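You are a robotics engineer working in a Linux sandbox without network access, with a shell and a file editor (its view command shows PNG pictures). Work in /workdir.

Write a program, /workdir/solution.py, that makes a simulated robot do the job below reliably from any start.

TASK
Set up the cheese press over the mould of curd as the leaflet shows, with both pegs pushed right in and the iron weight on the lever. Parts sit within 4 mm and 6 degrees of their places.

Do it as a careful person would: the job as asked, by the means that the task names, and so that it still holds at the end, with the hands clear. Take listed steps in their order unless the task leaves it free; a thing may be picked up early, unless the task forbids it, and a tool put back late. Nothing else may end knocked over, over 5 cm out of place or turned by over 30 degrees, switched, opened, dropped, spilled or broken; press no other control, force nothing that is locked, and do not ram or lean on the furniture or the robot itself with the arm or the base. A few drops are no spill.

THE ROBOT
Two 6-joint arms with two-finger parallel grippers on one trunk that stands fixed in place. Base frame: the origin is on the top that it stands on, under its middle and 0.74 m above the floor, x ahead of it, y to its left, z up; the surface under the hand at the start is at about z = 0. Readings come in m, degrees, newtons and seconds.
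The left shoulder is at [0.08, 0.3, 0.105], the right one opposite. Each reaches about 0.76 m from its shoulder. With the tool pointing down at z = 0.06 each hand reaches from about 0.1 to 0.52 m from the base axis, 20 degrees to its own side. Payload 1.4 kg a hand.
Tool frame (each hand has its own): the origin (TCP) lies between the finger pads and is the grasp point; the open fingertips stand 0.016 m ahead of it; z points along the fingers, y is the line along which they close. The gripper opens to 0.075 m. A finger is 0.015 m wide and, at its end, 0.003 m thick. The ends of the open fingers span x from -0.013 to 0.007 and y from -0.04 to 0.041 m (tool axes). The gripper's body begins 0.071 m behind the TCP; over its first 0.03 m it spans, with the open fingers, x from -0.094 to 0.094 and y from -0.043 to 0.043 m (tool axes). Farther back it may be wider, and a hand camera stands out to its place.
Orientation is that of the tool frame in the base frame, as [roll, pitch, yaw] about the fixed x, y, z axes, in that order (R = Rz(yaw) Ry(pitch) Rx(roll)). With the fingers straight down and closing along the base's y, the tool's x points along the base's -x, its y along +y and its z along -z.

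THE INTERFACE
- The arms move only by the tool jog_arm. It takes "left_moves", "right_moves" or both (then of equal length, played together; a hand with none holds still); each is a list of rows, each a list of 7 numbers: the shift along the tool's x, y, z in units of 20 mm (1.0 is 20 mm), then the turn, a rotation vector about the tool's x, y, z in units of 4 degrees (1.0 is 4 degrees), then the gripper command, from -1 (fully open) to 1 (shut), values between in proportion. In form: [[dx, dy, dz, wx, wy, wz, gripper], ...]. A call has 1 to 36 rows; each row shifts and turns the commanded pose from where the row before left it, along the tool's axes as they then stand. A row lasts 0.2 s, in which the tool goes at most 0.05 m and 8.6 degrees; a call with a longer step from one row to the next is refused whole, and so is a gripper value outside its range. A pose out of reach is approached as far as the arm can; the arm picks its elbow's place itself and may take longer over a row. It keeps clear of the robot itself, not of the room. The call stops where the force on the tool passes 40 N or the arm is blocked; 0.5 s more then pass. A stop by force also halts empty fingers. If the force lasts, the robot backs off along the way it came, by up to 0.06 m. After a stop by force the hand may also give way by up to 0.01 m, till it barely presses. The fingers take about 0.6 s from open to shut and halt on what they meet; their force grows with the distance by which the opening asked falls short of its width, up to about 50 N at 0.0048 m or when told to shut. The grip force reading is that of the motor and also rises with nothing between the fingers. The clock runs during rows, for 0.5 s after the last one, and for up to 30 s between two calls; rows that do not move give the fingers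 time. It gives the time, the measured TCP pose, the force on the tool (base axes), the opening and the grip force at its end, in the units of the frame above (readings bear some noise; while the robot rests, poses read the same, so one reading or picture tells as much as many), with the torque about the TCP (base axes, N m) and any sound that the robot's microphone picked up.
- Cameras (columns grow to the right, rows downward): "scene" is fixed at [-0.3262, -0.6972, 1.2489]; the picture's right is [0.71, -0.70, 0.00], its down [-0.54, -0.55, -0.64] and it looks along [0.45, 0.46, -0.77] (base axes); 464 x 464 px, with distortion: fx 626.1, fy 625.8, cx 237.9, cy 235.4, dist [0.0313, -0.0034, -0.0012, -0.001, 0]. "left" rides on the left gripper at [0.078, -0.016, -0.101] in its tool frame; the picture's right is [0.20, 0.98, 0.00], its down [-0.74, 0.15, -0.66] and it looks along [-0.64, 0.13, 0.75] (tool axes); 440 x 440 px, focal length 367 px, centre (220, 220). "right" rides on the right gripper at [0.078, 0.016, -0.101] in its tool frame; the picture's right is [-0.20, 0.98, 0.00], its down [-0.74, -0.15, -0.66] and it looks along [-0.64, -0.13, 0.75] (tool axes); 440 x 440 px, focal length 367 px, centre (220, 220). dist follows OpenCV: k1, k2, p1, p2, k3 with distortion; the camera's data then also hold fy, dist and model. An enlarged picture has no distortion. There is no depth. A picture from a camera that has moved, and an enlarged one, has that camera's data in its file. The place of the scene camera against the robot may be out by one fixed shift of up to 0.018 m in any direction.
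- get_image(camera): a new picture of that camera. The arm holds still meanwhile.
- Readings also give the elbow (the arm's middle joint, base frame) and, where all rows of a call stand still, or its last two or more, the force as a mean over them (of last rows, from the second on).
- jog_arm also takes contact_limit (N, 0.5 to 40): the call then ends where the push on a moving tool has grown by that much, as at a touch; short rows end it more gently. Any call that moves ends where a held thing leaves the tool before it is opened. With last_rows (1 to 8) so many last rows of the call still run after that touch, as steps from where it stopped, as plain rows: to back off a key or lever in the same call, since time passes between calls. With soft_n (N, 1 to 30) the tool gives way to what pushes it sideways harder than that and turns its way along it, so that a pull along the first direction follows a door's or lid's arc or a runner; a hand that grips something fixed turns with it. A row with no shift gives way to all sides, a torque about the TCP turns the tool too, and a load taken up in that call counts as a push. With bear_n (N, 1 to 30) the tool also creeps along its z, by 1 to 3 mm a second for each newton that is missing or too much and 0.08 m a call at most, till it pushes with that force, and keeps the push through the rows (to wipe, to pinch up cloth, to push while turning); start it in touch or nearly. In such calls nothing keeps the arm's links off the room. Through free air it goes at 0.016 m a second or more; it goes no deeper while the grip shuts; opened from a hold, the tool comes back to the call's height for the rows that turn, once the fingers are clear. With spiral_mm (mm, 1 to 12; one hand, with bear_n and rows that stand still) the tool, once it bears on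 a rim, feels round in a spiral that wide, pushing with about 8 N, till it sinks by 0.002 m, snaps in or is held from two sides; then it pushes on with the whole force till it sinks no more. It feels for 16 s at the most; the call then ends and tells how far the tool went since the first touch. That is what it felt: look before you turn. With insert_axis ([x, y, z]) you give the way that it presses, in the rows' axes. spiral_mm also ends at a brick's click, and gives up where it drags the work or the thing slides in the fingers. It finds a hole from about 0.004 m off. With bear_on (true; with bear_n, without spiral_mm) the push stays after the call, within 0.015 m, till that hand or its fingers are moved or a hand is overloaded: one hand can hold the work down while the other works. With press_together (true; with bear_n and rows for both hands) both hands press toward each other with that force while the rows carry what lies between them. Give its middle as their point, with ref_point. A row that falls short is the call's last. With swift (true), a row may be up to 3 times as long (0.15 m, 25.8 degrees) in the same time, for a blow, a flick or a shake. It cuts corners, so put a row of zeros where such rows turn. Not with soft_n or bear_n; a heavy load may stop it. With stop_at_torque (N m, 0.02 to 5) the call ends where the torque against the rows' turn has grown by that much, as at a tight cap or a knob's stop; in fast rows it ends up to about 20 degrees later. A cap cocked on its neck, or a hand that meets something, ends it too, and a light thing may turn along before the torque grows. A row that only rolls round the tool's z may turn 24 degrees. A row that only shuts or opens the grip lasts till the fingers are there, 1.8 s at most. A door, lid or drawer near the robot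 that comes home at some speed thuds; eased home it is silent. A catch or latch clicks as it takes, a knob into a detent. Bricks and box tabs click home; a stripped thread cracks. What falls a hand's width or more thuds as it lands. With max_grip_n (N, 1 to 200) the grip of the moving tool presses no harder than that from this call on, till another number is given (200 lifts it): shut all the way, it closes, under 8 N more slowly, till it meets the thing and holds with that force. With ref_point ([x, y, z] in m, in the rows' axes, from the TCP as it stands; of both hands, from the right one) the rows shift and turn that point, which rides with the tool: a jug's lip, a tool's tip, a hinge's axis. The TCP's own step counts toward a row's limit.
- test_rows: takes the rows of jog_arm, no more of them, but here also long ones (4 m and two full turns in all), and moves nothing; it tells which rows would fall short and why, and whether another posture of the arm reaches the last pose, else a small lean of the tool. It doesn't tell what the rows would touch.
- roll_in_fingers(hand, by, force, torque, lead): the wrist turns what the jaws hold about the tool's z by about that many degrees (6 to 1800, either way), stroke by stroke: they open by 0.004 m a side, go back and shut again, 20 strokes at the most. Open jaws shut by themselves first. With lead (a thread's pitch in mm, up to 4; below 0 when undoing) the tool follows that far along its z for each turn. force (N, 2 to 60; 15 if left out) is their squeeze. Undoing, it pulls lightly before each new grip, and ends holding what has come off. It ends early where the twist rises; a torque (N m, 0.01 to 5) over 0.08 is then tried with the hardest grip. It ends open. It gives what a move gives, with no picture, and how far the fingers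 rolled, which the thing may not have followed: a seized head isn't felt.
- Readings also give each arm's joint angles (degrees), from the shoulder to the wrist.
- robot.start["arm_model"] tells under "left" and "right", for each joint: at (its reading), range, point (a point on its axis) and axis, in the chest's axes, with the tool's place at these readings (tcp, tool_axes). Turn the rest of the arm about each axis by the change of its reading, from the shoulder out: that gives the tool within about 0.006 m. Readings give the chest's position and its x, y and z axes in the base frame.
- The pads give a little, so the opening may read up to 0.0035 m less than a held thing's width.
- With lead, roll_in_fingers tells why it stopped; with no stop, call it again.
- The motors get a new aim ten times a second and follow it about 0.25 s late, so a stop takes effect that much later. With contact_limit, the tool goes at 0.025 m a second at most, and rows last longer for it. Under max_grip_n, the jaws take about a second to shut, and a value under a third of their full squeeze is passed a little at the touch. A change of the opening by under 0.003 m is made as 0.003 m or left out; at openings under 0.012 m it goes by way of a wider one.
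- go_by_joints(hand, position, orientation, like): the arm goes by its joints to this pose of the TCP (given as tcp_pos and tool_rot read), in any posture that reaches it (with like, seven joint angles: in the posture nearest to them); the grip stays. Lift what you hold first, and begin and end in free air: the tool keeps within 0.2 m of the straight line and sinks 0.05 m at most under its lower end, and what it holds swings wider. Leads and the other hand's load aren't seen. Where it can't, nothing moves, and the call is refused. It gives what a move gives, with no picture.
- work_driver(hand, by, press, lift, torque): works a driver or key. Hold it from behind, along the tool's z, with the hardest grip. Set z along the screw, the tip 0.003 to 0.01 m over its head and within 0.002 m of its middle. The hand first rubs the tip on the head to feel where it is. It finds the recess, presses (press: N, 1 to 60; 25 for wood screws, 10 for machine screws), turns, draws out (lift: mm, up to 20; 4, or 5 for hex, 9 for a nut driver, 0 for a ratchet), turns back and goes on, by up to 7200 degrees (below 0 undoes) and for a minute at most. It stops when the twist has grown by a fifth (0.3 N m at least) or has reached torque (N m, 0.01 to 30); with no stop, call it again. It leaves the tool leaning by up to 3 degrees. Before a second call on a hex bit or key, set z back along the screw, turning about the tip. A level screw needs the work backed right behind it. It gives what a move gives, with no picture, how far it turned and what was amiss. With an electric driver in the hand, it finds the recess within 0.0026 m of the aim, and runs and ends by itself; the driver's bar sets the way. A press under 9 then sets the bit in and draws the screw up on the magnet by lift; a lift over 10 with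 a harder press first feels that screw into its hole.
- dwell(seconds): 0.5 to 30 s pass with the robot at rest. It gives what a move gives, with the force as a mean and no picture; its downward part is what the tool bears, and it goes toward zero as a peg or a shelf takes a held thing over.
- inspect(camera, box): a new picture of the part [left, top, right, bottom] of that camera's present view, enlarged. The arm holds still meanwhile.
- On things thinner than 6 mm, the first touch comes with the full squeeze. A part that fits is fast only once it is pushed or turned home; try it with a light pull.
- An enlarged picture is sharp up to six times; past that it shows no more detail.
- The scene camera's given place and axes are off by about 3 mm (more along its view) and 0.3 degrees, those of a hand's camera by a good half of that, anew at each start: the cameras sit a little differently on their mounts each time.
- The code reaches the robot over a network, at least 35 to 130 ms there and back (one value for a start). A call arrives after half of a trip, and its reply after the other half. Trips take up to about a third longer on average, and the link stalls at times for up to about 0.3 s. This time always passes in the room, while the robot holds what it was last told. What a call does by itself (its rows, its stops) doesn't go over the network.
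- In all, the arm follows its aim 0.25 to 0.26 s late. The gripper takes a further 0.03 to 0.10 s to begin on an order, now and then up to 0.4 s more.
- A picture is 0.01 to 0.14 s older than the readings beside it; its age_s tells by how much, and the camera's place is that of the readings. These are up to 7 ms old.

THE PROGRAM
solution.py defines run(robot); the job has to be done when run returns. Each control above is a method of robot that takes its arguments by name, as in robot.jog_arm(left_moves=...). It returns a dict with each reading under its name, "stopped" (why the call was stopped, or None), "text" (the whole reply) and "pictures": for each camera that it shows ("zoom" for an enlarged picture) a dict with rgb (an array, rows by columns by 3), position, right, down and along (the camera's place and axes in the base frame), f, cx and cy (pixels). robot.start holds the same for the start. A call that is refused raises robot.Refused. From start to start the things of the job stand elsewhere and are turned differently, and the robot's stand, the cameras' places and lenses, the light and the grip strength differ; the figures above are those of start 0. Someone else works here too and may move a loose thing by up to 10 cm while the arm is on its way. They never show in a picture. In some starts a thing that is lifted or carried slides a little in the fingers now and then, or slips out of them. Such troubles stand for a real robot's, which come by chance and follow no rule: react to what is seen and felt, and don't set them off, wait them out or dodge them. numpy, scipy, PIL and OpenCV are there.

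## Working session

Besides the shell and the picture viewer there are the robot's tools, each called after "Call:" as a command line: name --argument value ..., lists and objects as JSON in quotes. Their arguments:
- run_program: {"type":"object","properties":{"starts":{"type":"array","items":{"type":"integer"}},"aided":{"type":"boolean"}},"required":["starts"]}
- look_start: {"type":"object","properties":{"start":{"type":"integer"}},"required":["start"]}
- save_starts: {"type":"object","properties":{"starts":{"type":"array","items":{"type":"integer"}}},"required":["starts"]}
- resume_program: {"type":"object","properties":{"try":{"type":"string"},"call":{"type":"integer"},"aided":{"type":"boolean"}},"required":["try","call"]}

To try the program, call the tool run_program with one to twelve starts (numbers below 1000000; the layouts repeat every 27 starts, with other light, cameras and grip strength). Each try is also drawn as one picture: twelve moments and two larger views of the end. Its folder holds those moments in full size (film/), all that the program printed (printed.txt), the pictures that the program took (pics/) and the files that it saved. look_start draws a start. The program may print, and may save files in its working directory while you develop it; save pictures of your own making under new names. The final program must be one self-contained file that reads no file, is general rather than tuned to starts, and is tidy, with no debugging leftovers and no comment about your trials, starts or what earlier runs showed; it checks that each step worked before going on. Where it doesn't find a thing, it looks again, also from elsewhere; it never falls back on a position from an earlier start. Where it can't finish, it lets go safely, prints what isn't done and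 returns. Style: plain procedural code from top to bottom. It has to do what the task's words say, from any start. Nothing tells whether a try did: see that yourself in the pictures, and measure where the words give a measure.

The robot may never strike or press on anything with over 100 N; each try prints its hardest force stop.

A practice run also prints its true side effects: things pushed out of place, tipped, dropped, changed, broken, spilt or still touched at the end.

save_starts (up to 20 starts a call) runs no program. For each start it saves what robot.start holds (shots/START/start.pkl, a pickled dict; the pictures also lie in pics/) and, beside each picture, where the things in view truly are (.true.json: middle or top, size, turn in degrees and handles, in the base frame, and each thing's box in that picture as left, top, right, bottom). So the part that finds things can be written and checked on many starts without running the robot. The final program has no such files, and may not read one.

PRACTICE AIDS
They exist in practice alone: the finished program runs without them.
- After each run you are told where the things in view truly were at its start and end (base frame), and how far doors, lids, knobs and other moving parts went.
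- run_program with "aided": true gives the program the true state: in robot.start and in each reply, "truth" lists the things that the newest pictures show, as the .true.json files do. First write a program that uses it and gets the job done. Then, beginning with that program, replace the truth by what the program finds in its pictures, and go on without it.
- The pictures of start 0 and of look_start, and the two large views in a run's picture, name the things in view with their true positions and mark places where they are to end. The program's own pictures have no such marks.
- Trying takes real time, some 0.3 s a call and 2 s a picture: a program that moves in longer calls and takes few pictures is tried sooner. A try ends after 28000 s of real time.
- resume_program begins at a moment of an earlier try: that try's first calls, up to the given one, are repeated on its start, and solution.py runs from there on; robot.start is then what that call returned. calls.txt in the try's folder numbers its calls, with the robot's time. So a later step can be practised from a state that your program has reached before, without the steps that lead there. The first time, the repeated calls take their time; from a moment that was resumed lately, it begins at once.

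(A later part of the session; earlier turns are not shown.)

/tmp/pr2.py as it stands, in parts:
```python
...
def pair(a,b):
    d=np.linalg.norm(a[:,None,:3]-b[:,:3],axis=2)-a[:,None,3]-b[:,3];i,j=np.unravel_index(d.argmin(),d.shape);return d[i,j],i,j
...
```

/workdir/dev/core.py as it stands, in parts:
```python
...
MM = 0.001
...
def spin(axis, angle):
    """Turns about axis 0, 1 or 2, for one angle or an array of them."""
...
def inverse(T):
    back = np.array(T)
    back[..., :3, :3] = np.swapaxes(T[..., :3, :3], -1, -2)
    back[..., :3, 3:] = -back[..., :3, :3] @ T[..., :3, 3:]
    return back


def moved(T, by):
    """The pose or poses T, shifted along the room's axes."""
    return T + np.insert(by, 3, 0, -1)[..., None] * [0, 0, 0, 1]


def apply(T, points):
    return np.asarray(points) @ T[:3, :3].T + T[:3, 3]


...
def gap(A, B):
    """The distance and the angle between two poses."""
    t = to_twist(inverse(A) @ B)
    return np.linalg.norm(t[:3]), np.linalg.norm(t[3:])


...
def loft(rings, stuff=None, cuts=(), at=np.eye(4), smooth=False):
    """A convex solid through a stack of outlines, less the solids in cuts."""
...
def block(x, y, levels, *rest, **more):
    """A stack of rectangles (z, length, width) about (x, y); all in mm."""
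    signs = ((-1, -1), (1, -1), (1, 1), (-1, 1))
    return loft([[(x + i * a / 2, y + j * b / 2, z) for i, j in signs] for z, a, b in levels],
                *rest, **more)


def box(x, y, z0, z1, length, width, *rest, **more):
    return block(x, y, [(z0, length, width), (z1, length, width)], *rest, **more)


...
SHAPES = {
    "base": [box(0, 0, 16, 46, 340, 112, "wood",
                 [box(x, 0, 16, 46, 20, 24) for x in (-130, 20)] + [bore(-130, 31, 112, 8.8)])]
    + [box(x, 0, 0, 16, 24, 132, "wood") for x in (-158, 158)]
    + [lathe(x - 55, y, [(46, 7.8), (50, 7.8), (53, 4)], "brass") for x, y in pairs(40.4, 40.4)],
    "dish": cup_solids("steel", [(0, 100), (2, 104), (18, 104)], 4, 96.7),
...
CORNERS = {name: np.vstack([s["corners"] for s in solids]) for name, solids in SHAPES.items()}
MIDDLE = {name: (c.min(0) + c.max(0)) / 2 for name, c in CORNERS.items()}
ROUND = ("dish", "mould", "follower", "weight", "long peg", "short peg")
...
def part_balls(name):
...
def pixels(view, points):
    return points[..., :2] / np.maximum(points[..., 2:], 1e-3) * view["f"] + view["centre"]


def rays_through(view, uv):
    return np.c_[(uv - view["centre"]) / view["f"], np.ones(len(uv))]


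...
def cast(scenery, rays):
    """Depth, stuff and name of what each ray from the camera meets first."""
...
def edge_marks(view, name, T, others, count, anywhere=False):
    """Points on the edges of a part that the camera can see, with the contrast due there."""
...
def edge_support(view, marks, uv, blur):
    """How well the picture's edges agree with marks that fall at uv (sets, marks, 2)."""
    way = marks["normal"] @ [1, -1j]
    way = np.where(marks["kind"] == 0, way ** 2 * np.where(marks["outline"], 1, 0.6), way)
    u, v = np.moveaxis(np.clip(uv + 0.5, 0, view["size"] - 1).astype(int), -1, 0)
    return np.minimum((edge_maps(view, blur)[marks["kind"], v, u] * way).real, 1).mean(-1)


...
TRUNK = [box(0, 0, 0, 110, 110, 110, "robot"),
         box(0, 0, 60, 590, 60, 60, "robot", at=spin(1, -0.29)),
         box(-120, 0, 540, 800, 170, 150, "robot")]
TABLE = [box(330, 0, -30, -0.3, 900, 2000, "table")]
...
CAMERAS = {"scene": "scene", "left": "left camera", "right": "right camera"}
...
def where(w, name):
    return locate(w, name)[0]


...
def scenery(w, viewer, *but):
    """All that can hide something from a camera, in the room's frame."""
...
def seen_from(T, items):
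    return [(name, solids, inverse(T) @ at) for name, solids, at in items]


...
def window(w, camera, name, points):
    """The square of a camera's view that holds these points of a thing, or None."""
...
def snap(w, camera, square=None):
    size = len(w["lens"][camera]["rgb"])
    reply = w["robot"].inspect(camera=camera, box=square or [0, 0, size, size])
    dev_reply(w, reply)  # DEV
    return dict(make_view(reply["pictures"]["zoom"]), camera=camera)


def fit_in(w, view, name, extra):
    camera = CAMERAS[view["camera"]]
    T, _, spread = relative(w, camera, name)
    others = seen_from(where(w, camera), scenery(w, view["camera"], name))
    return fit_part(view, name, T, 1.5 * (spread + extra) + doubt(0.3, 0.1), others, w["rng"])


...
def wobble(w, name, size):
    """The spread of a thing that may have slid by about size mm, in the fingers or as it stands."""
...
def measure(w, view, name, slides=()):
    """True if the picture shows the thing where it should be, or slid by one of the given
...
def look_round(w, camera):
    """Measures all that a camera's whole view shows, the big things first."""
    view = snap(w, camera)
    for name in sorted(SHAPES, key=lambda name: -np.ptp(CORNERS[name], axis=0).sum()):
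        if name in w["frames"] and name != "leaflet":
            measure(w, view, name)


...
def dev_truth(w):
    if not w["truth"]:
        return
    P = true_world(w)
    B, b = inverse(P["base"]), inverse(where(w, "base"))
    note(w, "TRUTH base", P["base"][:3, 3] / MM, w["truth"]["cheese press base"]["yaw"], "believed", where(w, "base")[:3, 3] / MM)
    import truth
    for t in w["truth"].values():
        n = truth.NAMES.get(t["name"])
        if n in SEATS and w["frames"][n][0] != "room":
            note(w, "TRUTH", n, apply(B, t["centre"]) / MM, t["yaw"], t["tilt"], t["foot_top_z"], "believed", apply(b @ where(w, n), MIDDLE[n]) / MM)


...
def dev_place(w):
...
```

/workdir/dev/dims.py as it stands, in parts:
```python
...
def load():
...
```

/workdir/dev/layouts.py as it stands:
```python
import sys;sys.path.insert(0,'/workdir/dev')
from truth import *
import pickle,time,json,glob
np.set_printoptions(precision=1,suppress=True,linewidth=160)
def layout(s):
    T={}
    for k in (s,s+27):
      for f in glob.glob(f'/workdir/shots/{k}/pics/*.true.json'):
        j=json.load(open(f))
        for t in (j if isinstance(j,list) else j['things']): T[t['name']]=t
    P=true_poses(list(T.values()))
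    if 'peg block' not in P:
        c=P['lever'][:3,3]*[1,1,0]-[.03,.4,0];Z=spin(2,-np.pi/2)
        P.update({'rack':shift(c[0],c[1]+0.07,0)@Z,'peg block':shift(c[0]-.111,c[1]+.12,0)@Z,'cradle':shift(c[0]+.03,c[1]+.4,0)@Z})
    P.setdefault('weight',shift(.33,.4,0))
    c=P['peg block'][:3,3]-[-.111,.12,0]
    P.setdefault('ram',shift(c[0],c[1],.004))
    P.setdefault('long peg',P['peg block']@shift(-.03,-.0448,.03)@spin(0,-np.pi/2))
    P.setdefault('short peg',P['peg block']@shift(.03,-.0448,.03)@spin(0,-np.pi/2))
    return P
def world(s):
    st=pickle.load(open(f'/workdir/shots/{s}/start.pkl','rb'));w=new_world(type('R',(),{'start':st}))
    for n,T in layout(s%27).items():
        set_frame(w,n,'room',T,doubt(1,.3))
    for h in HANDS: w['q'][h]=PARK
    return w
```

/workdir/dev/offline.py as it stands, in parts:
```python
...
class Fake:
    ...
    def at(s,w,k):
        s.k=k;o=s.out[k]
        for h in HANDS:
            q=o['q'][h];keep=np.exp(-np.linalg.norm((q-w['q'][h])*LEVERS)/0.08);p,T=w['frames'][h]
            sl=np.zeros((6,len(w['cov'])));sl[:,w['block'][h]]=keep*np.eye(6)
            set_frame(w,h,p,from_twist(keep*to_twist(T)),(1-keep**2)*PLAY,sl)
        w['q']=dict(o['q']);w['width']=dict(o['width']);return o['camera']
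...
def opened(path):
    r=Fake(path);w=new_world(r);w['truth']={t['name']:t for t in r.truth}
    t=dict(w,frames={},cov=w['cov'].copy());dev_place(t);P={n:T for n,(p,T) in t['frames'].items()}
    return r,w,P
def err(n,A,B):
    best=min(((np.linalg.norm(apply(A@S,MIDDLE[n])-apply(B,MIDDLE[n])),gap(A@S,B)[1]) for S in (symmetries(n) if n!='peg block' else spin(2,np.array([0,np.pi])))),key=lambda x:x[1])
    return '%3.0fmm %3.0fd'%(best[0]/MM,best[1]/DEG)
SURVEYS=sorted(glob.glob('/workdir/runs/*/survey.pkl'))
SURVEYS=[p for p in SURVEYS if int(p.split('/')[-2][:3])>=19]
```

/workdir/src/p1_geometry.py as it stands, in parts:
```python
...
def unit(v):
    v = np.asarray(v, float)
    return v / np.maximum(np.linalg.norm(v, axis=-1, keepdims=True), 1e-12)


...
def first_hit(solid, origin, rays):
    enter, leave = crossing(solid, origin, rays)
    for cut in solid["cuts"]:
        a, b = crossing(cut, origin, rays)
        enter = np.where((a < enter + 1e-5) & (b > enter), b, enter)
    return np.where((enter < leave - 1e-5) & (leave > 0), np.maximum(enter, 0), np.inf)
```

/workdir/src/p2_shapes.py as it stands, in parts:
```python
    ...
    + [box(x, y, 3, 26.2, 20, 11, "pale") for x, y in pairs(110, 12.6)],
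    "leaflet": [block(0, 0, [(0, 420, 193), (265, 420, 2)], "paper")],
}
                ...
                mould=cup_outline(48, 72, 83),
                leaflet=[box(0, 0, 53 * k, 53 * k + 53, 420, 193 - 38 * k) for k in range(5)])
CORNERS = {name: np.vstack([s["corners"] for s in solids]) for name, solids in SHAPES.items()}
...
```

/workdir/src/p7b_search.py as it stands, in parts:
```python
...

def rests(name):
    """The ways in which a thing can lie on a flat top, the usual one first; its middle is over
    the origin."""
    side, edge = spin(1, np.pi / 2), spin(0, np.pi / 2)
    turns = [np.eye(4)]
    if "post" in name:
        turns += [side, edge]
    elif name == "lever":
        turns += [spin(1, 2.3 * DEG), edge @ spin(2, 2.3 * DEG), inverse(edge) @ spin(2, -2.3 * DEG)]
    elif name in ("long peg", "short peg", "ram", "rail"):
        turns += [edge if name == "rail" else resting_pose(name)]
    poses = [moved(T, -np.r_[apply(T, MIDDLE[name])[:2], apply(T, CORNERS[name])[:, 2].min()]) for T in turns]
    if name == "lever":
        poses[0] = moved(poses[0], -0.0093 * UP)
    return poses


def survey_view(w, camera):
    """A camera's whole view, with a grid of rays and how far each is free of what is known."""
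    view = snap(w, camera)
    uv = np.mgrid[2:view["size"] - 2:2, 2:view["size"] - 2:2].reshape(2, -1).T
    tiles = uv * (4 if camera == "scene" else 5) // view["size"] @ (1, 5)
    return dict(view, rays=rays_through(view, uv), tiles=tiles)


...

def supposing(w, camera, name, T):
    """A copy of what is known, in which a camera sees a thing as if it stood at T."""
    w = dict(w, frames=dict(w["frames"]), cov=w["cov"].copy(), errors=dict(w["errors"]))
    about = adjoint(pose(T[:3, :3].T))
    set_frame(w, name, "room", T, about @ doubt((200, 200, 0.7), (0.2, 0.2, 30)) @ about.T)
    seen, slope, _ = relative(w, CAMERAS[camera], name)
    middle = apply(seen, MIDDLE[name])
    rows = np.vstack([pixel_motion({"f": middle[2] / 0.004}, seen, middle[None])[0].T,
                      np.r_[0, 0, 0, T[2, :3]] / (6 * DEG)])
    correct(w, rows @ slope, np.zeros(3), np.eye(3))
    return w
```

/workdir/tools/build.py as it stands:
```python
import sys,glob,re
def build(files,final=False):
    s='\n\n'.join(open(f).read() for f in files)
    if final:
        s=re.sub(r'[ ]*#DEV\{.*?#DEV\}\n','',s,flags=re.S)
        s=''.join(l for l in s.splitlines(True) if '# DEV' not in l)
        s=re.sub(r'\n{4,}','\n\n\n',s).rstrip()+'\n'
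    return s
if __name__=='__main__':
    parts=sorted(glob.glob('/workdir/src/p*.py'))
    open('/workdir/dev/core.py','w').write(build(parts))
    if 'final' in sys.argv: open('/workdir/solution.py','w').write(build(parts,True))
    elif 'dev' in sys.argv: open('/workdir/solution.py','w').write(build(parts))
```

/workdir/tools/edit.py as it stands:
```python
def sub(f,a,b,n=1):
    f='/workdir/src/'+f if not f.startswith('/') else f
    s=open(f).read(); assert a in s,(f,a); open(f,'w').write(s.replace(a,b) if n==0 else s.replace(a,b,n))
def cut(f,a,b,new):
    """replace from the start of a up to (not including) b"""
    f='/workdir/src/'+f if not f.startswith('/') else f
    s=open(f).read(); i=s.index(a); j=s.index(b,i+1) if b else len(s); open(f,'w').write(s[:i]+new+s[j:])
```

```bash
cd /workdir; export OMP_NUM_THREADS=1 OPENBLAS_NUM_THREADS=1; python3 - <<'E'
import sys;sys.path.insert(0,'tools')
from edit import sub,cut
sub('p7b_search.py','def rests(name):','''# Lightness, red against blue and red against green, less the table's; and their spreads.
TONES = {"wood": ((0.05, 0.73, 0.35), (0.4, 0.16, 0.07)), "dark": ((-0.47, 0.48, 0.3), (0.3, 0.16, 0.09)),
         "pale": ((0.5, 0.52, 0.17), (0.4, 0.17, 0.08)), "white": ((0.7, 0.22, 0.06), (0.3, 0.24, 0.08)),
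         "paper": ((0.85, 0.05, 0.02), (0.35, 0.15, 0.08)), "steel": ((0.4, 0.05, 0.02), (0.7, 0.1, 0.05)),
         "iron": ((-0.5, 0.06, 0.04), (0.3, 0.1, 0.06)), "red": ((0, 1.05, 1), (0.5, 0.4, 0.35)),
         "blue": ((0.1, -0.6, -0.23), (0.5, 0.25, 0.18))}


def rests(name):''')
cut('p7b_search.py','def survey_view','def supposing','''def with_rays(w, view):
    """Adds to a view a grid of rays in tiles, and its tones less those of the table."""
    camera = where(w, CAMERAS[view["camera"]])
    uv = np.mgrid[2:view["size"] - 2:2, 2:view["size"] - 2:2].reshape(2, -1).T
    rays = rays_through(view, uv)
    depth, stuff, _ = cast(seen_from(camera, scenery(w, view["camera"])), rays)
    off_middle = np.linalg.norm(apply(camera, rays * depth[:, None]) - (0.35, 0, 0), axis=1)
    u, v = uv[np.argsort(off_middle + 9 * (stuff != "table"))[:max(sum(stuff == "table") * 2 // 3, 1)]].T
    return dict(view, rays=rays, tiles=uv * 5 // view["size"] @ (1, 5),
                tints=view["tones"] - np.median(view["tones"][v, u], 0))


def likeness(view, name):
    """For each pixel, how well its colour suits a thing."""
    stuffs = ("wood", "dark") if "post" in name else (SHAPES[name][0]["stuff"],)
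    misses = [(((view["tints"] - TONES[stuff][0]) / TONES[stuff][1]) ** 2).sum(2) for stuff in stuffs]
    return np.exp(-np.min(misses, 0) / 4)


def inner_points(name):
    balls = part_balls(name)[:len(part_balls(name)) if "peg" not in name else 3]
    return balls[np.linspace(0, len(balls) - 1, 16).astype(int), :3]


def candidates(w, view, name, poses, area):
    """Scores and poses of a thing that rests in one of these poses within an area (middle and
    half size); the best first, and no two alike."""
    camera = where(w, CAMERAS[view["camera"]])
    back, rays, inner, colour = inverse(camera), view["rays"], inner_points(name), likeness(view, name)
    free = cast(seen_from(camera, scenery(w, view["camera"], name)), rays)[0]
    found = []
    for rest in poses:
        depth = (apply(rest, MIDDLE[name])[2] - camera[2, 3]) / np.minimum(rays @ camera[2, :3], -1e-3)
        places = apply(camera, rays * depth[:, None]) * [1, 1, 0]
        possible = (depth > 0.1) & (depth < free) & (abs(places[:, :2] - area[0]) < area[1]).all(1)
        reach = np.linalg.norm(apply(rest, CORNERS[name])[:, :2], axis=1).max()
        for tile in np.unique(view["tiles"][possible]):
            group = possible & (view["tiles"] == tile)
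            centre, size = places[group].mean(0), reach * view["f"] / depth[group].mean()
            blur = 2 if size < 30 else 3 if size < 80 else 5
            offsets = (places[group] - centre)[::1 + blur // 2, None] @ camera[:3, :3]
            count = 1 if name in ROUND and rest[2, 2] > 0.9 else int(max(2 * size / blur, 24))
            for heading in spin(2, np.arange(count) * 2 * np.pi / count):
                T = moved(heading @ rest, centre)
                uv = np.clip(pixels(view, apply(back @ T, inner) + offsets) + 0.5, 0, view["size"] - 1).astype(int)
                tint = colour[uv[..., 1], uv[..., 0]].mean(1)
                near = np.flatnonzero(tint > 0.3)
                marks = len(near) and edge_marks(view, name, back @ T, [("table", TABLE, back)], 30, True)
                if marks and len(marks["X"]) >= 12:
                    score = tint[near] * edge_support(view, marks, pixels(view, marks["X"] + offsets[near]), blur)
                    found.append((score.max(), moved(T, camera[:3, :3] @ offsets[near[score.argmax()], 0])))
    return sorted(found, key=lambda pair: -pair[0])


def unlike(found, count, apart):
    """The first few of the (score, pose) pairs that are apart from one another."""
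    kept = []
    for score, T in found:
        if len(kept) < count and all(apart(T, other) for _, other in kept):
            kept.append((score, T))
    return kept


''')
E
python3 tools/build.py dev; cat > /tmp/s1.py <<'E'
import sys;sys.path.insert(0,'/workdir/dev')
from offline import *
for path in SURVEYS[int(sys.argv[1])::2]:
  r,w,P=opened(path);cam=r.at(w,0);view=with_rays(w,snap(w,cam));print(path[-19:-11])
  for n in ('leaflet','base','mould','peg block','rack','lever','rail','plain post','drilled post','dish','follower','weight'):
    t=time.time();c=candidates(w,view,n,rests(n)[:1],((.36,0),(.38,.9)))
    mid=lambda T:apply(T,MIDDLE[n]);o=[];best=None
    for s,T in unlike(c,3,lambda A,B:np.linalg.norm(mid(A)-mid(B))>.04):
        if s<.12: continue
        tw=supposing(w,cam,n,T);z=with_rays(tw,snap(tw,cam,window(tw,cam,n,CORNERS[n])))
        c2=unlike(candidates(w,z,n,rests(n)[:1],(mid(T)[:2],.025)),4,lambda A,B:gap(A,B)[0]>.01 or gap(A,B)[1]>.3)
        fs=[]
        for s2,T2 in c2:
            tw=supposing(w,cam,n,T2);f=fit_in(tw,z,n,0)
            if f: fs.append((f['quality'],s2,where(w,CAMERAS[cam])@f['pose'],f['surprise'],tw))
        if fs:
            q,s2,T2,su,tw=max(fs,key=lambda x:x[0]);e=err(n,T2,P[n]);ok=int(e.split('mm')[0])<40
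            o.append('%s%.2f %.2f q%.2f%s'%('*' if ok else ' ',s,s2,q,' %sd'%e.split()[1][:-1] if ok else ''))
            if ok and not best: best=tw;measure(tw,z,n)
    print(' %-8s %2.0fs'%(n[:8],time.time()-t),' |'.join(o),flush=True)
    if best: w=best
E
python3 /tmp/s1.py 0 > /tmp/o0 & python3 /tmp/s1.py 1 > /tmp/o1; wait; paste /tmp/o0 /tmp/o1 | expand -t 80
```

```text
_start11                                                                        _start24
 leaflet   2s  0.18 0.17 q0.22                                                   leaflet   0s 
 base      3s *0.25 0.33 q0.74 1d | 0.20 0.23 q0.42 | 0.15 0.12 q0.12            base      0s 
 mould     1s  0.15 0.06 q0.10 | 0.14 0.01 q0.12 | 0.12 0.03 q0.16               mould     0s 
 peg bloc  2s  0.37 0.22 q0.13 | 0.31 0.26 q0.19 |*0.30 0.49 q0.43 1d            peg bloc  0s 
 rack      2s *0.40 0.42 q0.69 0d | 0.26 0.16 q0.29 |*0.16 0.20 q0.67 0d         rack      0s 
 lever     2s  0.38 0.28 q0.32 | 0.27 0.14 q0.32 | 0.17 0.13 q0.12               lever     0s 
 rail      2s  0.36 0.19 q0.21 | 0.28 0.32 q0.28 | 0.17 0.12 q0.34               rail      0s 
 plain po  2s *0.53 0.57 q0.69 0d | 0.33 0.22 q0.37 | 0.30 0.23 q0.19            plain po  0s 
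 drilled   2s *0.41 0.52 q0.73 1d | 0.41 0.38 q0.60 |*0.34 0.26 q0.73 1d         drilled   0s 
 dish      1s *0.33 0.20 q0.90 7d | 0.28 0.07 q0.19 | 0.24 0.09 q0.15            dish      0s 
 follower  1s *0.42 0.09 q0.24 2d | 0.25 0.16 q0.28                              follower  0s 
 weight    1s  0.38 0.09 q0.10 |*0.37 0.09 q0.10 1d | 0.34 0.01 q0.15            weight    0s 
_start30                                                                        _start31
 leaflet   3s  0.25 0.28 q0.19 | 0.23 0.14 q0.17 | 0.22 0.08 q0.41               leaflet   2s *0.23 0.35 q0.48 0d | 0.21 0.18 q0.03 | 0.20 0.16 q0.11
 base      2s *0.33 0.38 q0.62 1d | 0.14 0.13 q0.44 | 0.13 0.15 q0.29            base      2s  0.17 0.13 q0.27 | 0.15 0.10 q0.09 | 0.13 0.11 q0.38
 mould     1s *0.39 0.09 q0.71 4d | 0.16 0.02 q0.10 | 0.15 -0.00 q0.13           mould     1s *0.27 0.03 q0.66 2d | 0.13 0.10 q0.15
 peg bloc  2s *0.45 0.50 q0.51 1d | 0.29 0.26 q0.21 | 0.26 0.19 q0.17            peg bloc  1s  0.39 0.23 q0.19 |*0.37 0.46 q0.55 0d | 0.32 0.19 q0.20
 rack      2s *0.24 0.33 q0.51 0d | 0.19 0.20 q0.41 | 0.17 0.26 q0.27            rack      2s *0.35 0.47 q0.53 0d |*0.16 0.13 q0.43 1d |*0.15 0.20 q0.34 0d
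 lever     2s  0.37 0.35 q0.29 | 0.35 0.24 q0.27 | 0.32 0.27 q0.26               lever     2s  0.26 0.37 q0.33 | 0.24 0.26 q0.19 | 0.18 0.13 q0.14
 rail      2s  0.28 0.22 q0.29 | 0.24 0.08 q0.27 |*0.23 0.31 q0.80 1d            rail      2s *0.41 0.50 q0.51 1d | 0.26 0.22 q0.15
 plain po  2s *0.44 0.74 q0.69 0d |*0.43 0.39 q0.64 1d | 0.41 0.29 q0.31         plain po  1s *0.59 0.60 q0.61 1d | 0.22 0.13 q0.14
 drilled   2s  0.45 0.70 q0.69 | 0.42 0.36 q0.33 | 0.27 0.42 q0.68               drilled   1s  0.47 0.35 q0.43 | 0.18 0.11 q0.15
 dish      1s *0.48 0.25 q0.77 4d | 0.41 0.08 q0.17 | 0.30 0.25 q0.15            dish      1s  0.24 -0.02 q0.12 | 0.23 0.15 q0.11
 follower  1s *0.23 0.41 q0.35 0d | 0.19 0.06 q0.12 | 0.18 0.11 q0.13            follower  1s *0.24 0.10 q0.43 7d | 0.15 0.10 q0.18
 weight    1s *0.50 0.06 q0.60 3d | 0.35 0.09 q0.16 | 0.32 0.10 q0.22            weight    1s *0.47 0.47 q0.55 0d | 0.40 0.14 q0.10 | 0.30 0.04 q0.13
_start33                                                                        _start41
 leaflet   2s  0.44 0.45 q0.54 | 0.29 0.39 q0.59 | 0.19 0.20 q0.31               leaflet   3s  0.56 0.55 q0.40 | 0.32 0.36 q0.30 | 0.27 0.17 q0.20
 base      2s *0.39 0.51 q0.67 1d | 0.15 0.27 q0.48 | 0.13 0.19 q0.54            base      2s *0.47 0.49 q0.75 0d | 0.13 0.18 q0.19
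 mould     1s  0.29 -0.03 q0.07 | 0.28 0.05 q0.13 |*0.26 0.23 q0.65 6d           mould     1s *0.58 0.63 q0.59 5d | 0.39 0.04 q0.12 | 0.21 0.14 q0.09
 peg bloc  1s *0.43 0.62 q0.65 0d | 0.35 0.27 q0.62 | 0.33 0.38 q0.24            peg bloc  2s  0.35 0.11 q0.28 | 0.34 0.26 q0.17
 rack      2s *0.39 0.16 q0.65 0d | 0.29 0.12 q0.21 | 0.20 0.13 q0.22            rack      1s  0.23 0.08 q0.21 | 0.14 0.09 q0.45
 lever     2s *0.41 0.37 q0.72 0d | 0.25 0.27 q0.10 | 0.23 0.12 q0.68            lever     2s *0.34 0.35 q0.70 0d |*0.32 0.27 q0.70 0d | 0.28 0.27 q0.09
 rail      2s  0.35 0.33 q0.16 |*0.32 0.73 q0.74 0d | 0.29 0.15 q0.43            rail      2s  0.37 0.19 q0.12 | 0.26 0.15 q0.16 | 0.23 0.06 q0.06
 plain po  2s *0.55 0.56 q0.64 0d | 0.36 0.23 q0.13 | 0.13 0.13 q0.17            plain po  2s *0.64 0.56 q0.57 1d | 0.55 0.57 q0.57 | 0.21 0.20 q0.57
 drilled   2s  0.41 0.32 q0.60 |*0.34 0.59 q0.55 1d | 0.28 0.18 q0.26            drilled   2s *0.50 0.54 q0.60 1d | 0.42 0.32 q0.52 |*0.23 0.22 q0.60 1d
 dish      1s  0.28 0.09 q0.19 | 0.23 0.26 q0.17 | 0.23 0.18 q0.09               dish      2s *0.74 0.19 q0.34 2d | 0.28 0.12 q0.16 | 0.27 0.02 q0.16
 follower  1s  0.31 0.20 q0.17 |*0.16 0.06 q0.33 4d | 0.14 0.02 q0.09            follower  1s  0.18 0.15 q0.17 |*0.15 0.06 q0.23 4d | 0.12 0.04 q0.13
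 weight    1s  0.36 0.02 q0.18 | 0.35 0.02 q0.09 | 0.31 0.17 q0.04               weight    1s  0.42 0.05 q0.08 |*0.40 0.25 q0.34 2d | 0.35 0.15 q0.05
```

```bash
cd /workdir; export OMP_NUM_THREADS=1 OPENBLAS_NUM_THREADS=1; cat >> dev/offline.py <<'E'
def drawn(view,fit,text='',size=250):
    img=np.clip(view['rgb'],0,255).astype(np.uint8)[...,::-1].copy();k=size/view['size'];img=cv2.resize(img,(size,size),interpolation=cv2.INTER_AREA)
    if fit:
        uv=pixels(view,apply(fit['pose']@inverse(fit['about']),fit['marks']['X']))*k
        for (u,v),m in zip(uv,fit['match']):
            if 0<=u<size-1 and 0<=v<size-1: img[int(round(v)),int(round(u))]=(0,255,0) if m>.4 else (255,0,255)
    cv2.putText(img,text,(2,12),0,.42,(0,255,255));return img
def sheet(ims,cols,out='/workdir/v/a.png'):
    ims=ims+[0*ims[0]]*(-len(ims)%cols);cv2.imwrite(out,np.vstack([np.hstack(ims[i:i+cols]) for i in range(0,len(ims),cols)]))
E
cat > /tmp/s3.py <<'E'
import sys;sys.path.insert(0,'/workdir/dev')
from offline import *
ims=[]
r,w,P=opened(SURVEYS[1]);r.at(w,0);view=with_rays(w,snap(w,'scene'));ims.append(drawn(view,None,'24'))
print((view['tones']-view['tints'])[0,0])
for s,n,k in ((0,'follower',0),(0,'weight',1),(4,'leaflet',0),(5,'leaflet',0),(5,'dish',0),(5,'follower',1),(4,'peg block',1),(4,'base',1),(4,'base',2),(5,'rack',1),(2,'lever',0)):
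    r,w,P=opened(SURVEYS[s]);cam=r.at(w,0);view=with_rays(w,snap(w,cam))
    c=candidates(w,view,n,rests(n)[:1],((.36,0),(.38,.9)));mid=lambda T:apply(T,MIDDLE[n])
    sc,T=unlike(c,3,lambda A,B:np.linalg.norm(mid(A)-mid(B))>.04)[k]
    tw=supposing(w,cam,n,T);z=with_rays(tw,snap(tw,cam,window(tw,cam,n,CORNERS[n])))
    c2=unlike(candidates(w,z,n,rests(n)[:1],(mid(T)[:2],.025)),4,lambda A,B:gap(A,B)[0]>.01 or gap(A,B)[1]>.3)
    fs=[fit_in(supposing(w,cam,n,T2),z,n,0) for s2,T2 in c2];f=max([f for f in fs if f],key=lambda f:f['quality'],default=None)
    ims.append(drawn(z,f,'%s %.2f q%.2f'%(n,c2[0][0],f['quality'] if f else 0)))
    print(n,(z['tones']-z['tints'])[0,0].round(2).tolist(),[round(x[0],2) for x in c2],(mid(T)-mid(P[n]))/MM)
sheet(ims,6)
E
python3 /tmp/s3.py
```

```text
[5.5 0.  0. ]
follower [4.110000133514404, 0.03999999910593033, 0.019999999552965164] [np.float64(0.58), np.float64(0.13), np.float64(0.12), np.float64(0.09)] [-11.8  14.9  -0. ]
weight [4.650000095367432, 0.5600000023841858, 0.25] [np.float64(0.07), np.float64(0.05), np.float64(0.03)] [-175.1 -557.4   -0. ]
leaflet [4.329999923706055, 0.10000000149011612, 0.029999999329447746] [np.float64(0.52), np.float64(0.45), np.float64(0.45), np.float64(0.4)] [64.9 -2.4  0. ]
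leaflet [4.579999923706055, 0.019999999552965164, 0.0] [np.float64(0.55), np.float64(0.55), np.float64(0.54), np.float64(0.47)] [45.2 18.   0. ]
dish [4.679999828338623, -0.009999999776482582, -0.009999999776482582] [np.float64(0.91), np.float64(0.19), np.float64(0.18), np.float64(0.16)] [-9.9 11.3 -0. ]
follower [4.579999923706055, 0.029999999329447746, 0.0] [np.float64(0.06), np.float64(0.0)] [ 119.1 -141.5    0. ]
peg block [4.340000152587891, 0.10000000149011612, 0.03999999910593033] [np.float64(0.31), np.float64(0.29), np.float64(0.27), np.float64(0.26)] [-105.4  420.1    0. ]
base [4.53000020980835, 0.07999999821186066, 0.029999999329447746] [np.float64(0.27), np.float64(0.21), np.float64(0.17), np.float64(0.16)] [-16.4 -70.1   0. ]
base [4.380000114440918, 0.07999999821186066, 0.029999999329447746] [np.float64(0.19), np.float64(0.19), np.float64(0.18), np.float64(0.15)] [  9.1 131.9  -0. ]Traceback (most recent call last):
  File "/tmp/s3.py", line 13, in <module>
    ims.append(drawn(z,f,'%s %.2f q%.2f'%(n,c2[0][0],f['quality'] if f else 0)))
                                            ~~^^^
IndexError: list index out of range
```

```bash
cd /workdir; export OMP_NUM_THREADS=1 OPENBLAS_NUM_THREADS=1; sed -i "s/(n,c2\[0\]\[0\],f/(n,c2[0][0] if c2 else 0,f/" /tmp/s3.py; python3 /tmp/s3.py > /dev/null; echo done
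```

```text
done
```

View /workdir/v/a.png

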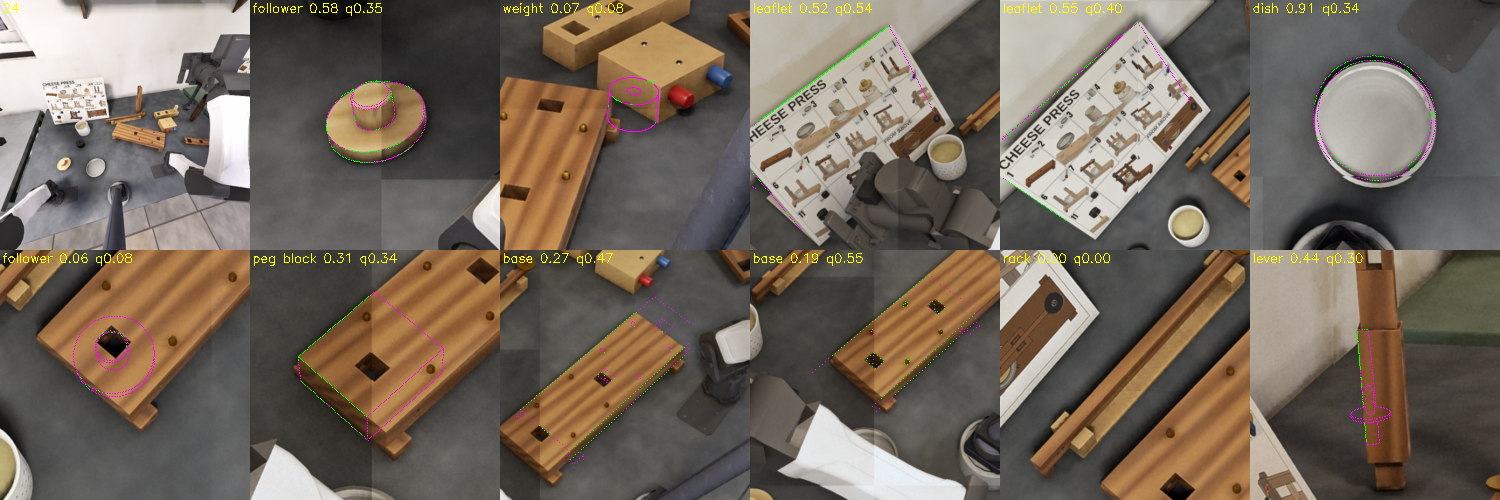

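```bash
cd /workdir; export OMP_NUM_THREADS=1 OPENBLAS_NUM_THREADS=1; cat > /tmp/s4.py <<'E'
import sys;sys.path.insert(0,'/workdir/dev')
from offline import *
r,w,P=opened(SURVEYS[1]);print(where(w,'scene')[:3,3],[s['frame'][:3,3] for s in TRUNK])
r,w,P=opened(SURVEYS[5]);cam=r.at(w,0);view=with_rays(w,snap(w,cam));n='leaflet'
G=pickle.load(open(SURVEYS[5].replace('survey','good'),'rb'));print(G[n].round(3));print(rests(n)[0])
c=candidates(w,view,n,rests(n)[:1],((.36,0),(.38,.9)));print(c[0][0],c[0][1].round(3))
img=np.clip(view['rgb'],0,255).astype(np.uint8)[...,::-1].copy();back=inverse(where(w,'scene'))
for T,col in ((G[n],(0,255,0)),(c[0][1],(255,0,255))):
    m=edge_marks(view,n,back@T,[('table',TABLE,back)],100,True)
    for u,v in pixels(view,m['X']): cv2.circle(img,(int(u),int(v)),1,col,-1)
    print(len(m['X']),np.bincount(m['kind']),edge_support(view,m,pixels(view,m['X'])[None],5))
cv2.imwrite('v/a.png',img)
E
python3 /tmp/s4.py
```

```text
[-0.1 -0.   0.6] [array([0. , 0. , 0.1]), array([-0.1,  0. ,  0.3]), array([-0.1,  0. ,  0.7])]
[[ 0.   1.   0.   0.6]
 [-1.   0.   0.  -0. ]
 [ 0.  -0.   1.   0. ]
 [ 0.   0.   0.   1. ]]
[[1. 0. 0. 0.]
 [0. 1. 0. 0.]
 [0. 0. 1. 0.]
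 [0. 0. 0. 1.]]
0.5586757220338758 [[-0.1 -1.   0.   0.6]
 [ 1.  -0.1  0.  -0. ]
 [ 0.   0.   1.   0. ]
 [ 0.   0.   0.   1. ]]
145 [63  0 82] [0.2]
144 [83  0 61] [0.7]
```

View /workdir/v/a.png

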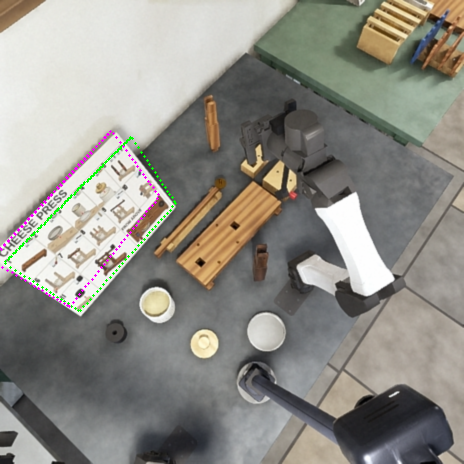

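```bash
cd /workdir; export OMP_NUM_THREADS=1 OPENBLAS_NUM_THREADS=1; python3 - <<'E'
import sys;sys.path.insert(0,'tools')
from edit import sub
sub('p1_geometry.py','np.where((enter < leave - 1e-5) & (leave > 0), np.maximum(enter, 0), np.inf)','np.where((enter < leave - 1e-5) & (enter > 0), enter, np.inf)')
E
python3 tools/build.py dev; cat > /tmp/s5.py <<'E'
import sys;sys.path.insert(0,'/workdir/dev')
from offline import *
obs=[]
for path in SURVEYS[:4]+SURVEYS[5:]:
    r,w,P=opened(path);dev_place(w)
    for k in range(len(r.out)):
        cam=r.at(w,k);look_round(w,cam);look_round(w,cam);v=snap(w,cam)
        obs.append((v,inverse(where(w,CAMERAS[cam]))@P['leaflet']))
print([ (t['size'],t['centre'],t['foot_top_z']) for t in r.truth if t['name']=='leaflet'])
def sup(a,b):
    tot=0
    for v,T in obs:
        X=apply(T,np.linspace(a,b,40)*MM)
        if X[:,2].min()<.05: continue
        uv=pixels(v,X);nrm=unit(uv[-1]-uv[0])[::-1]*[1,-1]
        m={'normal':np.tile(nrm,(40,1)),'kind':np.zeros(40,int),'outline':np.ones(40,bool)}
        tot+=edge_support(v,m,uv[None],1.2)[0]
    return tot
for name,ys,zs in (('top',range(0,110,3),range(240,290,3)),('foot',range(-115,-75,2),range(-4,16,2))):
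    S=sorted(((sup((-200,y,z),(200,y,z)),y,z) for y in ys for z in zs),reverse=True);print(name,[(round(a,1),y,z) for a,y,z in S[:6]])
    if name=='top': top=S[0][1:]
    else: foot=S[0][1:]
for sg in (1,-1): print([(x,round(sup((sg*x,*foot),(sg*x,*top)),1)) for x in range(202,220,2)])
E
python3 /tmp/s5.py
```

```text
[([0.42, 0.193, 0.265], [0.595, -0.038, 0.133], [0.0, 0.265])]
top [(np.float64(3.1), 39, 240), (np.float64(3.0), 42, 240), (np.float64(2.9), 54, 264), (np.float64(2.8), 60, 261), (np.float64(2.8), 36, 243), (np.float64(2.8), 57, 261)]
foot [(np.float64(14.3), -93, -4), (np.float64(14.2), -95, 0), (np.float64(14.2), -97, 4), (np.float64(14.2), -93, -2), (np.float64(14.2), -95, 2), (np.float64(14.2), -97, 2)]
[(202, np.float64(2.6)), (204, np.float64(3.0)), (206, np.float64(3.7)), (208, np.float64(5.3)), (210, np.float64(6.6)), (212, np.float64(6.7)), (214, np.float64(5.6)), (216, np.float64(3.8)), (218, np.float64(2.5))]
[(202, np.float64(2.3)), (204, np.float64(3.0)), (206, np.float64(3.8)), (208, np.float64(5.3)), (210, np.float64(6.9)), (212, np.float64(7.0)), (214, np.float64(5.9)), (216, np.float64(4.4)), (218, np.float64(2.9))]
```

```bash
cd /workdir; export OMP_NUM_THREADS=1 OPENBLAS_NUM_THREADS=1; python3 - <<'E'
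import sys;sys.path.insert(0,'tools')
from edit import sub
sub('p2_shapes.py','''[block(0, 0, [(0, 420, 193), (265, 420, 2)], "paper")]''','''[loft([[(-211, y - 2, z), (211, y - 2, z), (211, y + 2, z), (-211, y + 2, z)]
                      for y, z in ((-94, 0), (57, 262))], "paper")]''')
sub('p2_shapes.py','box(0, 0, 53 * k, 53 * k + 53, 420, 193 - 38 * k)','box(0, 15 * k, 53 * k, 53 * k + 53, 422, 193 - 30 * k)')
E
python3 tools/build.py dev; cat > /tmp/s6.py <<'E'
import sys;sys.path.insert(0,'/workdir/dev')
from offline import *
ims=[];n=sys.argv[1]
for path in SURVEYS[:3]:
    r,w,P=opened(path);dev_place(w)
    for k in range(len(r.out)):
        cam=r.at(w,k);look_round(w,cam);sq=window(w,cam,n,CORNERS[n])
        if sq:
            v=snap(w,cam,sq);f=fit_in(w,v,n,wobble(w,n,3))
            if f and f['length']>500: ims.append(drawn(v,f,'%s q%.2f'%(cam,f['quality']),370))
sheet(ims[:8],4)
E
python3 /tmp/s6.py follower
```

```text
(no output)
```

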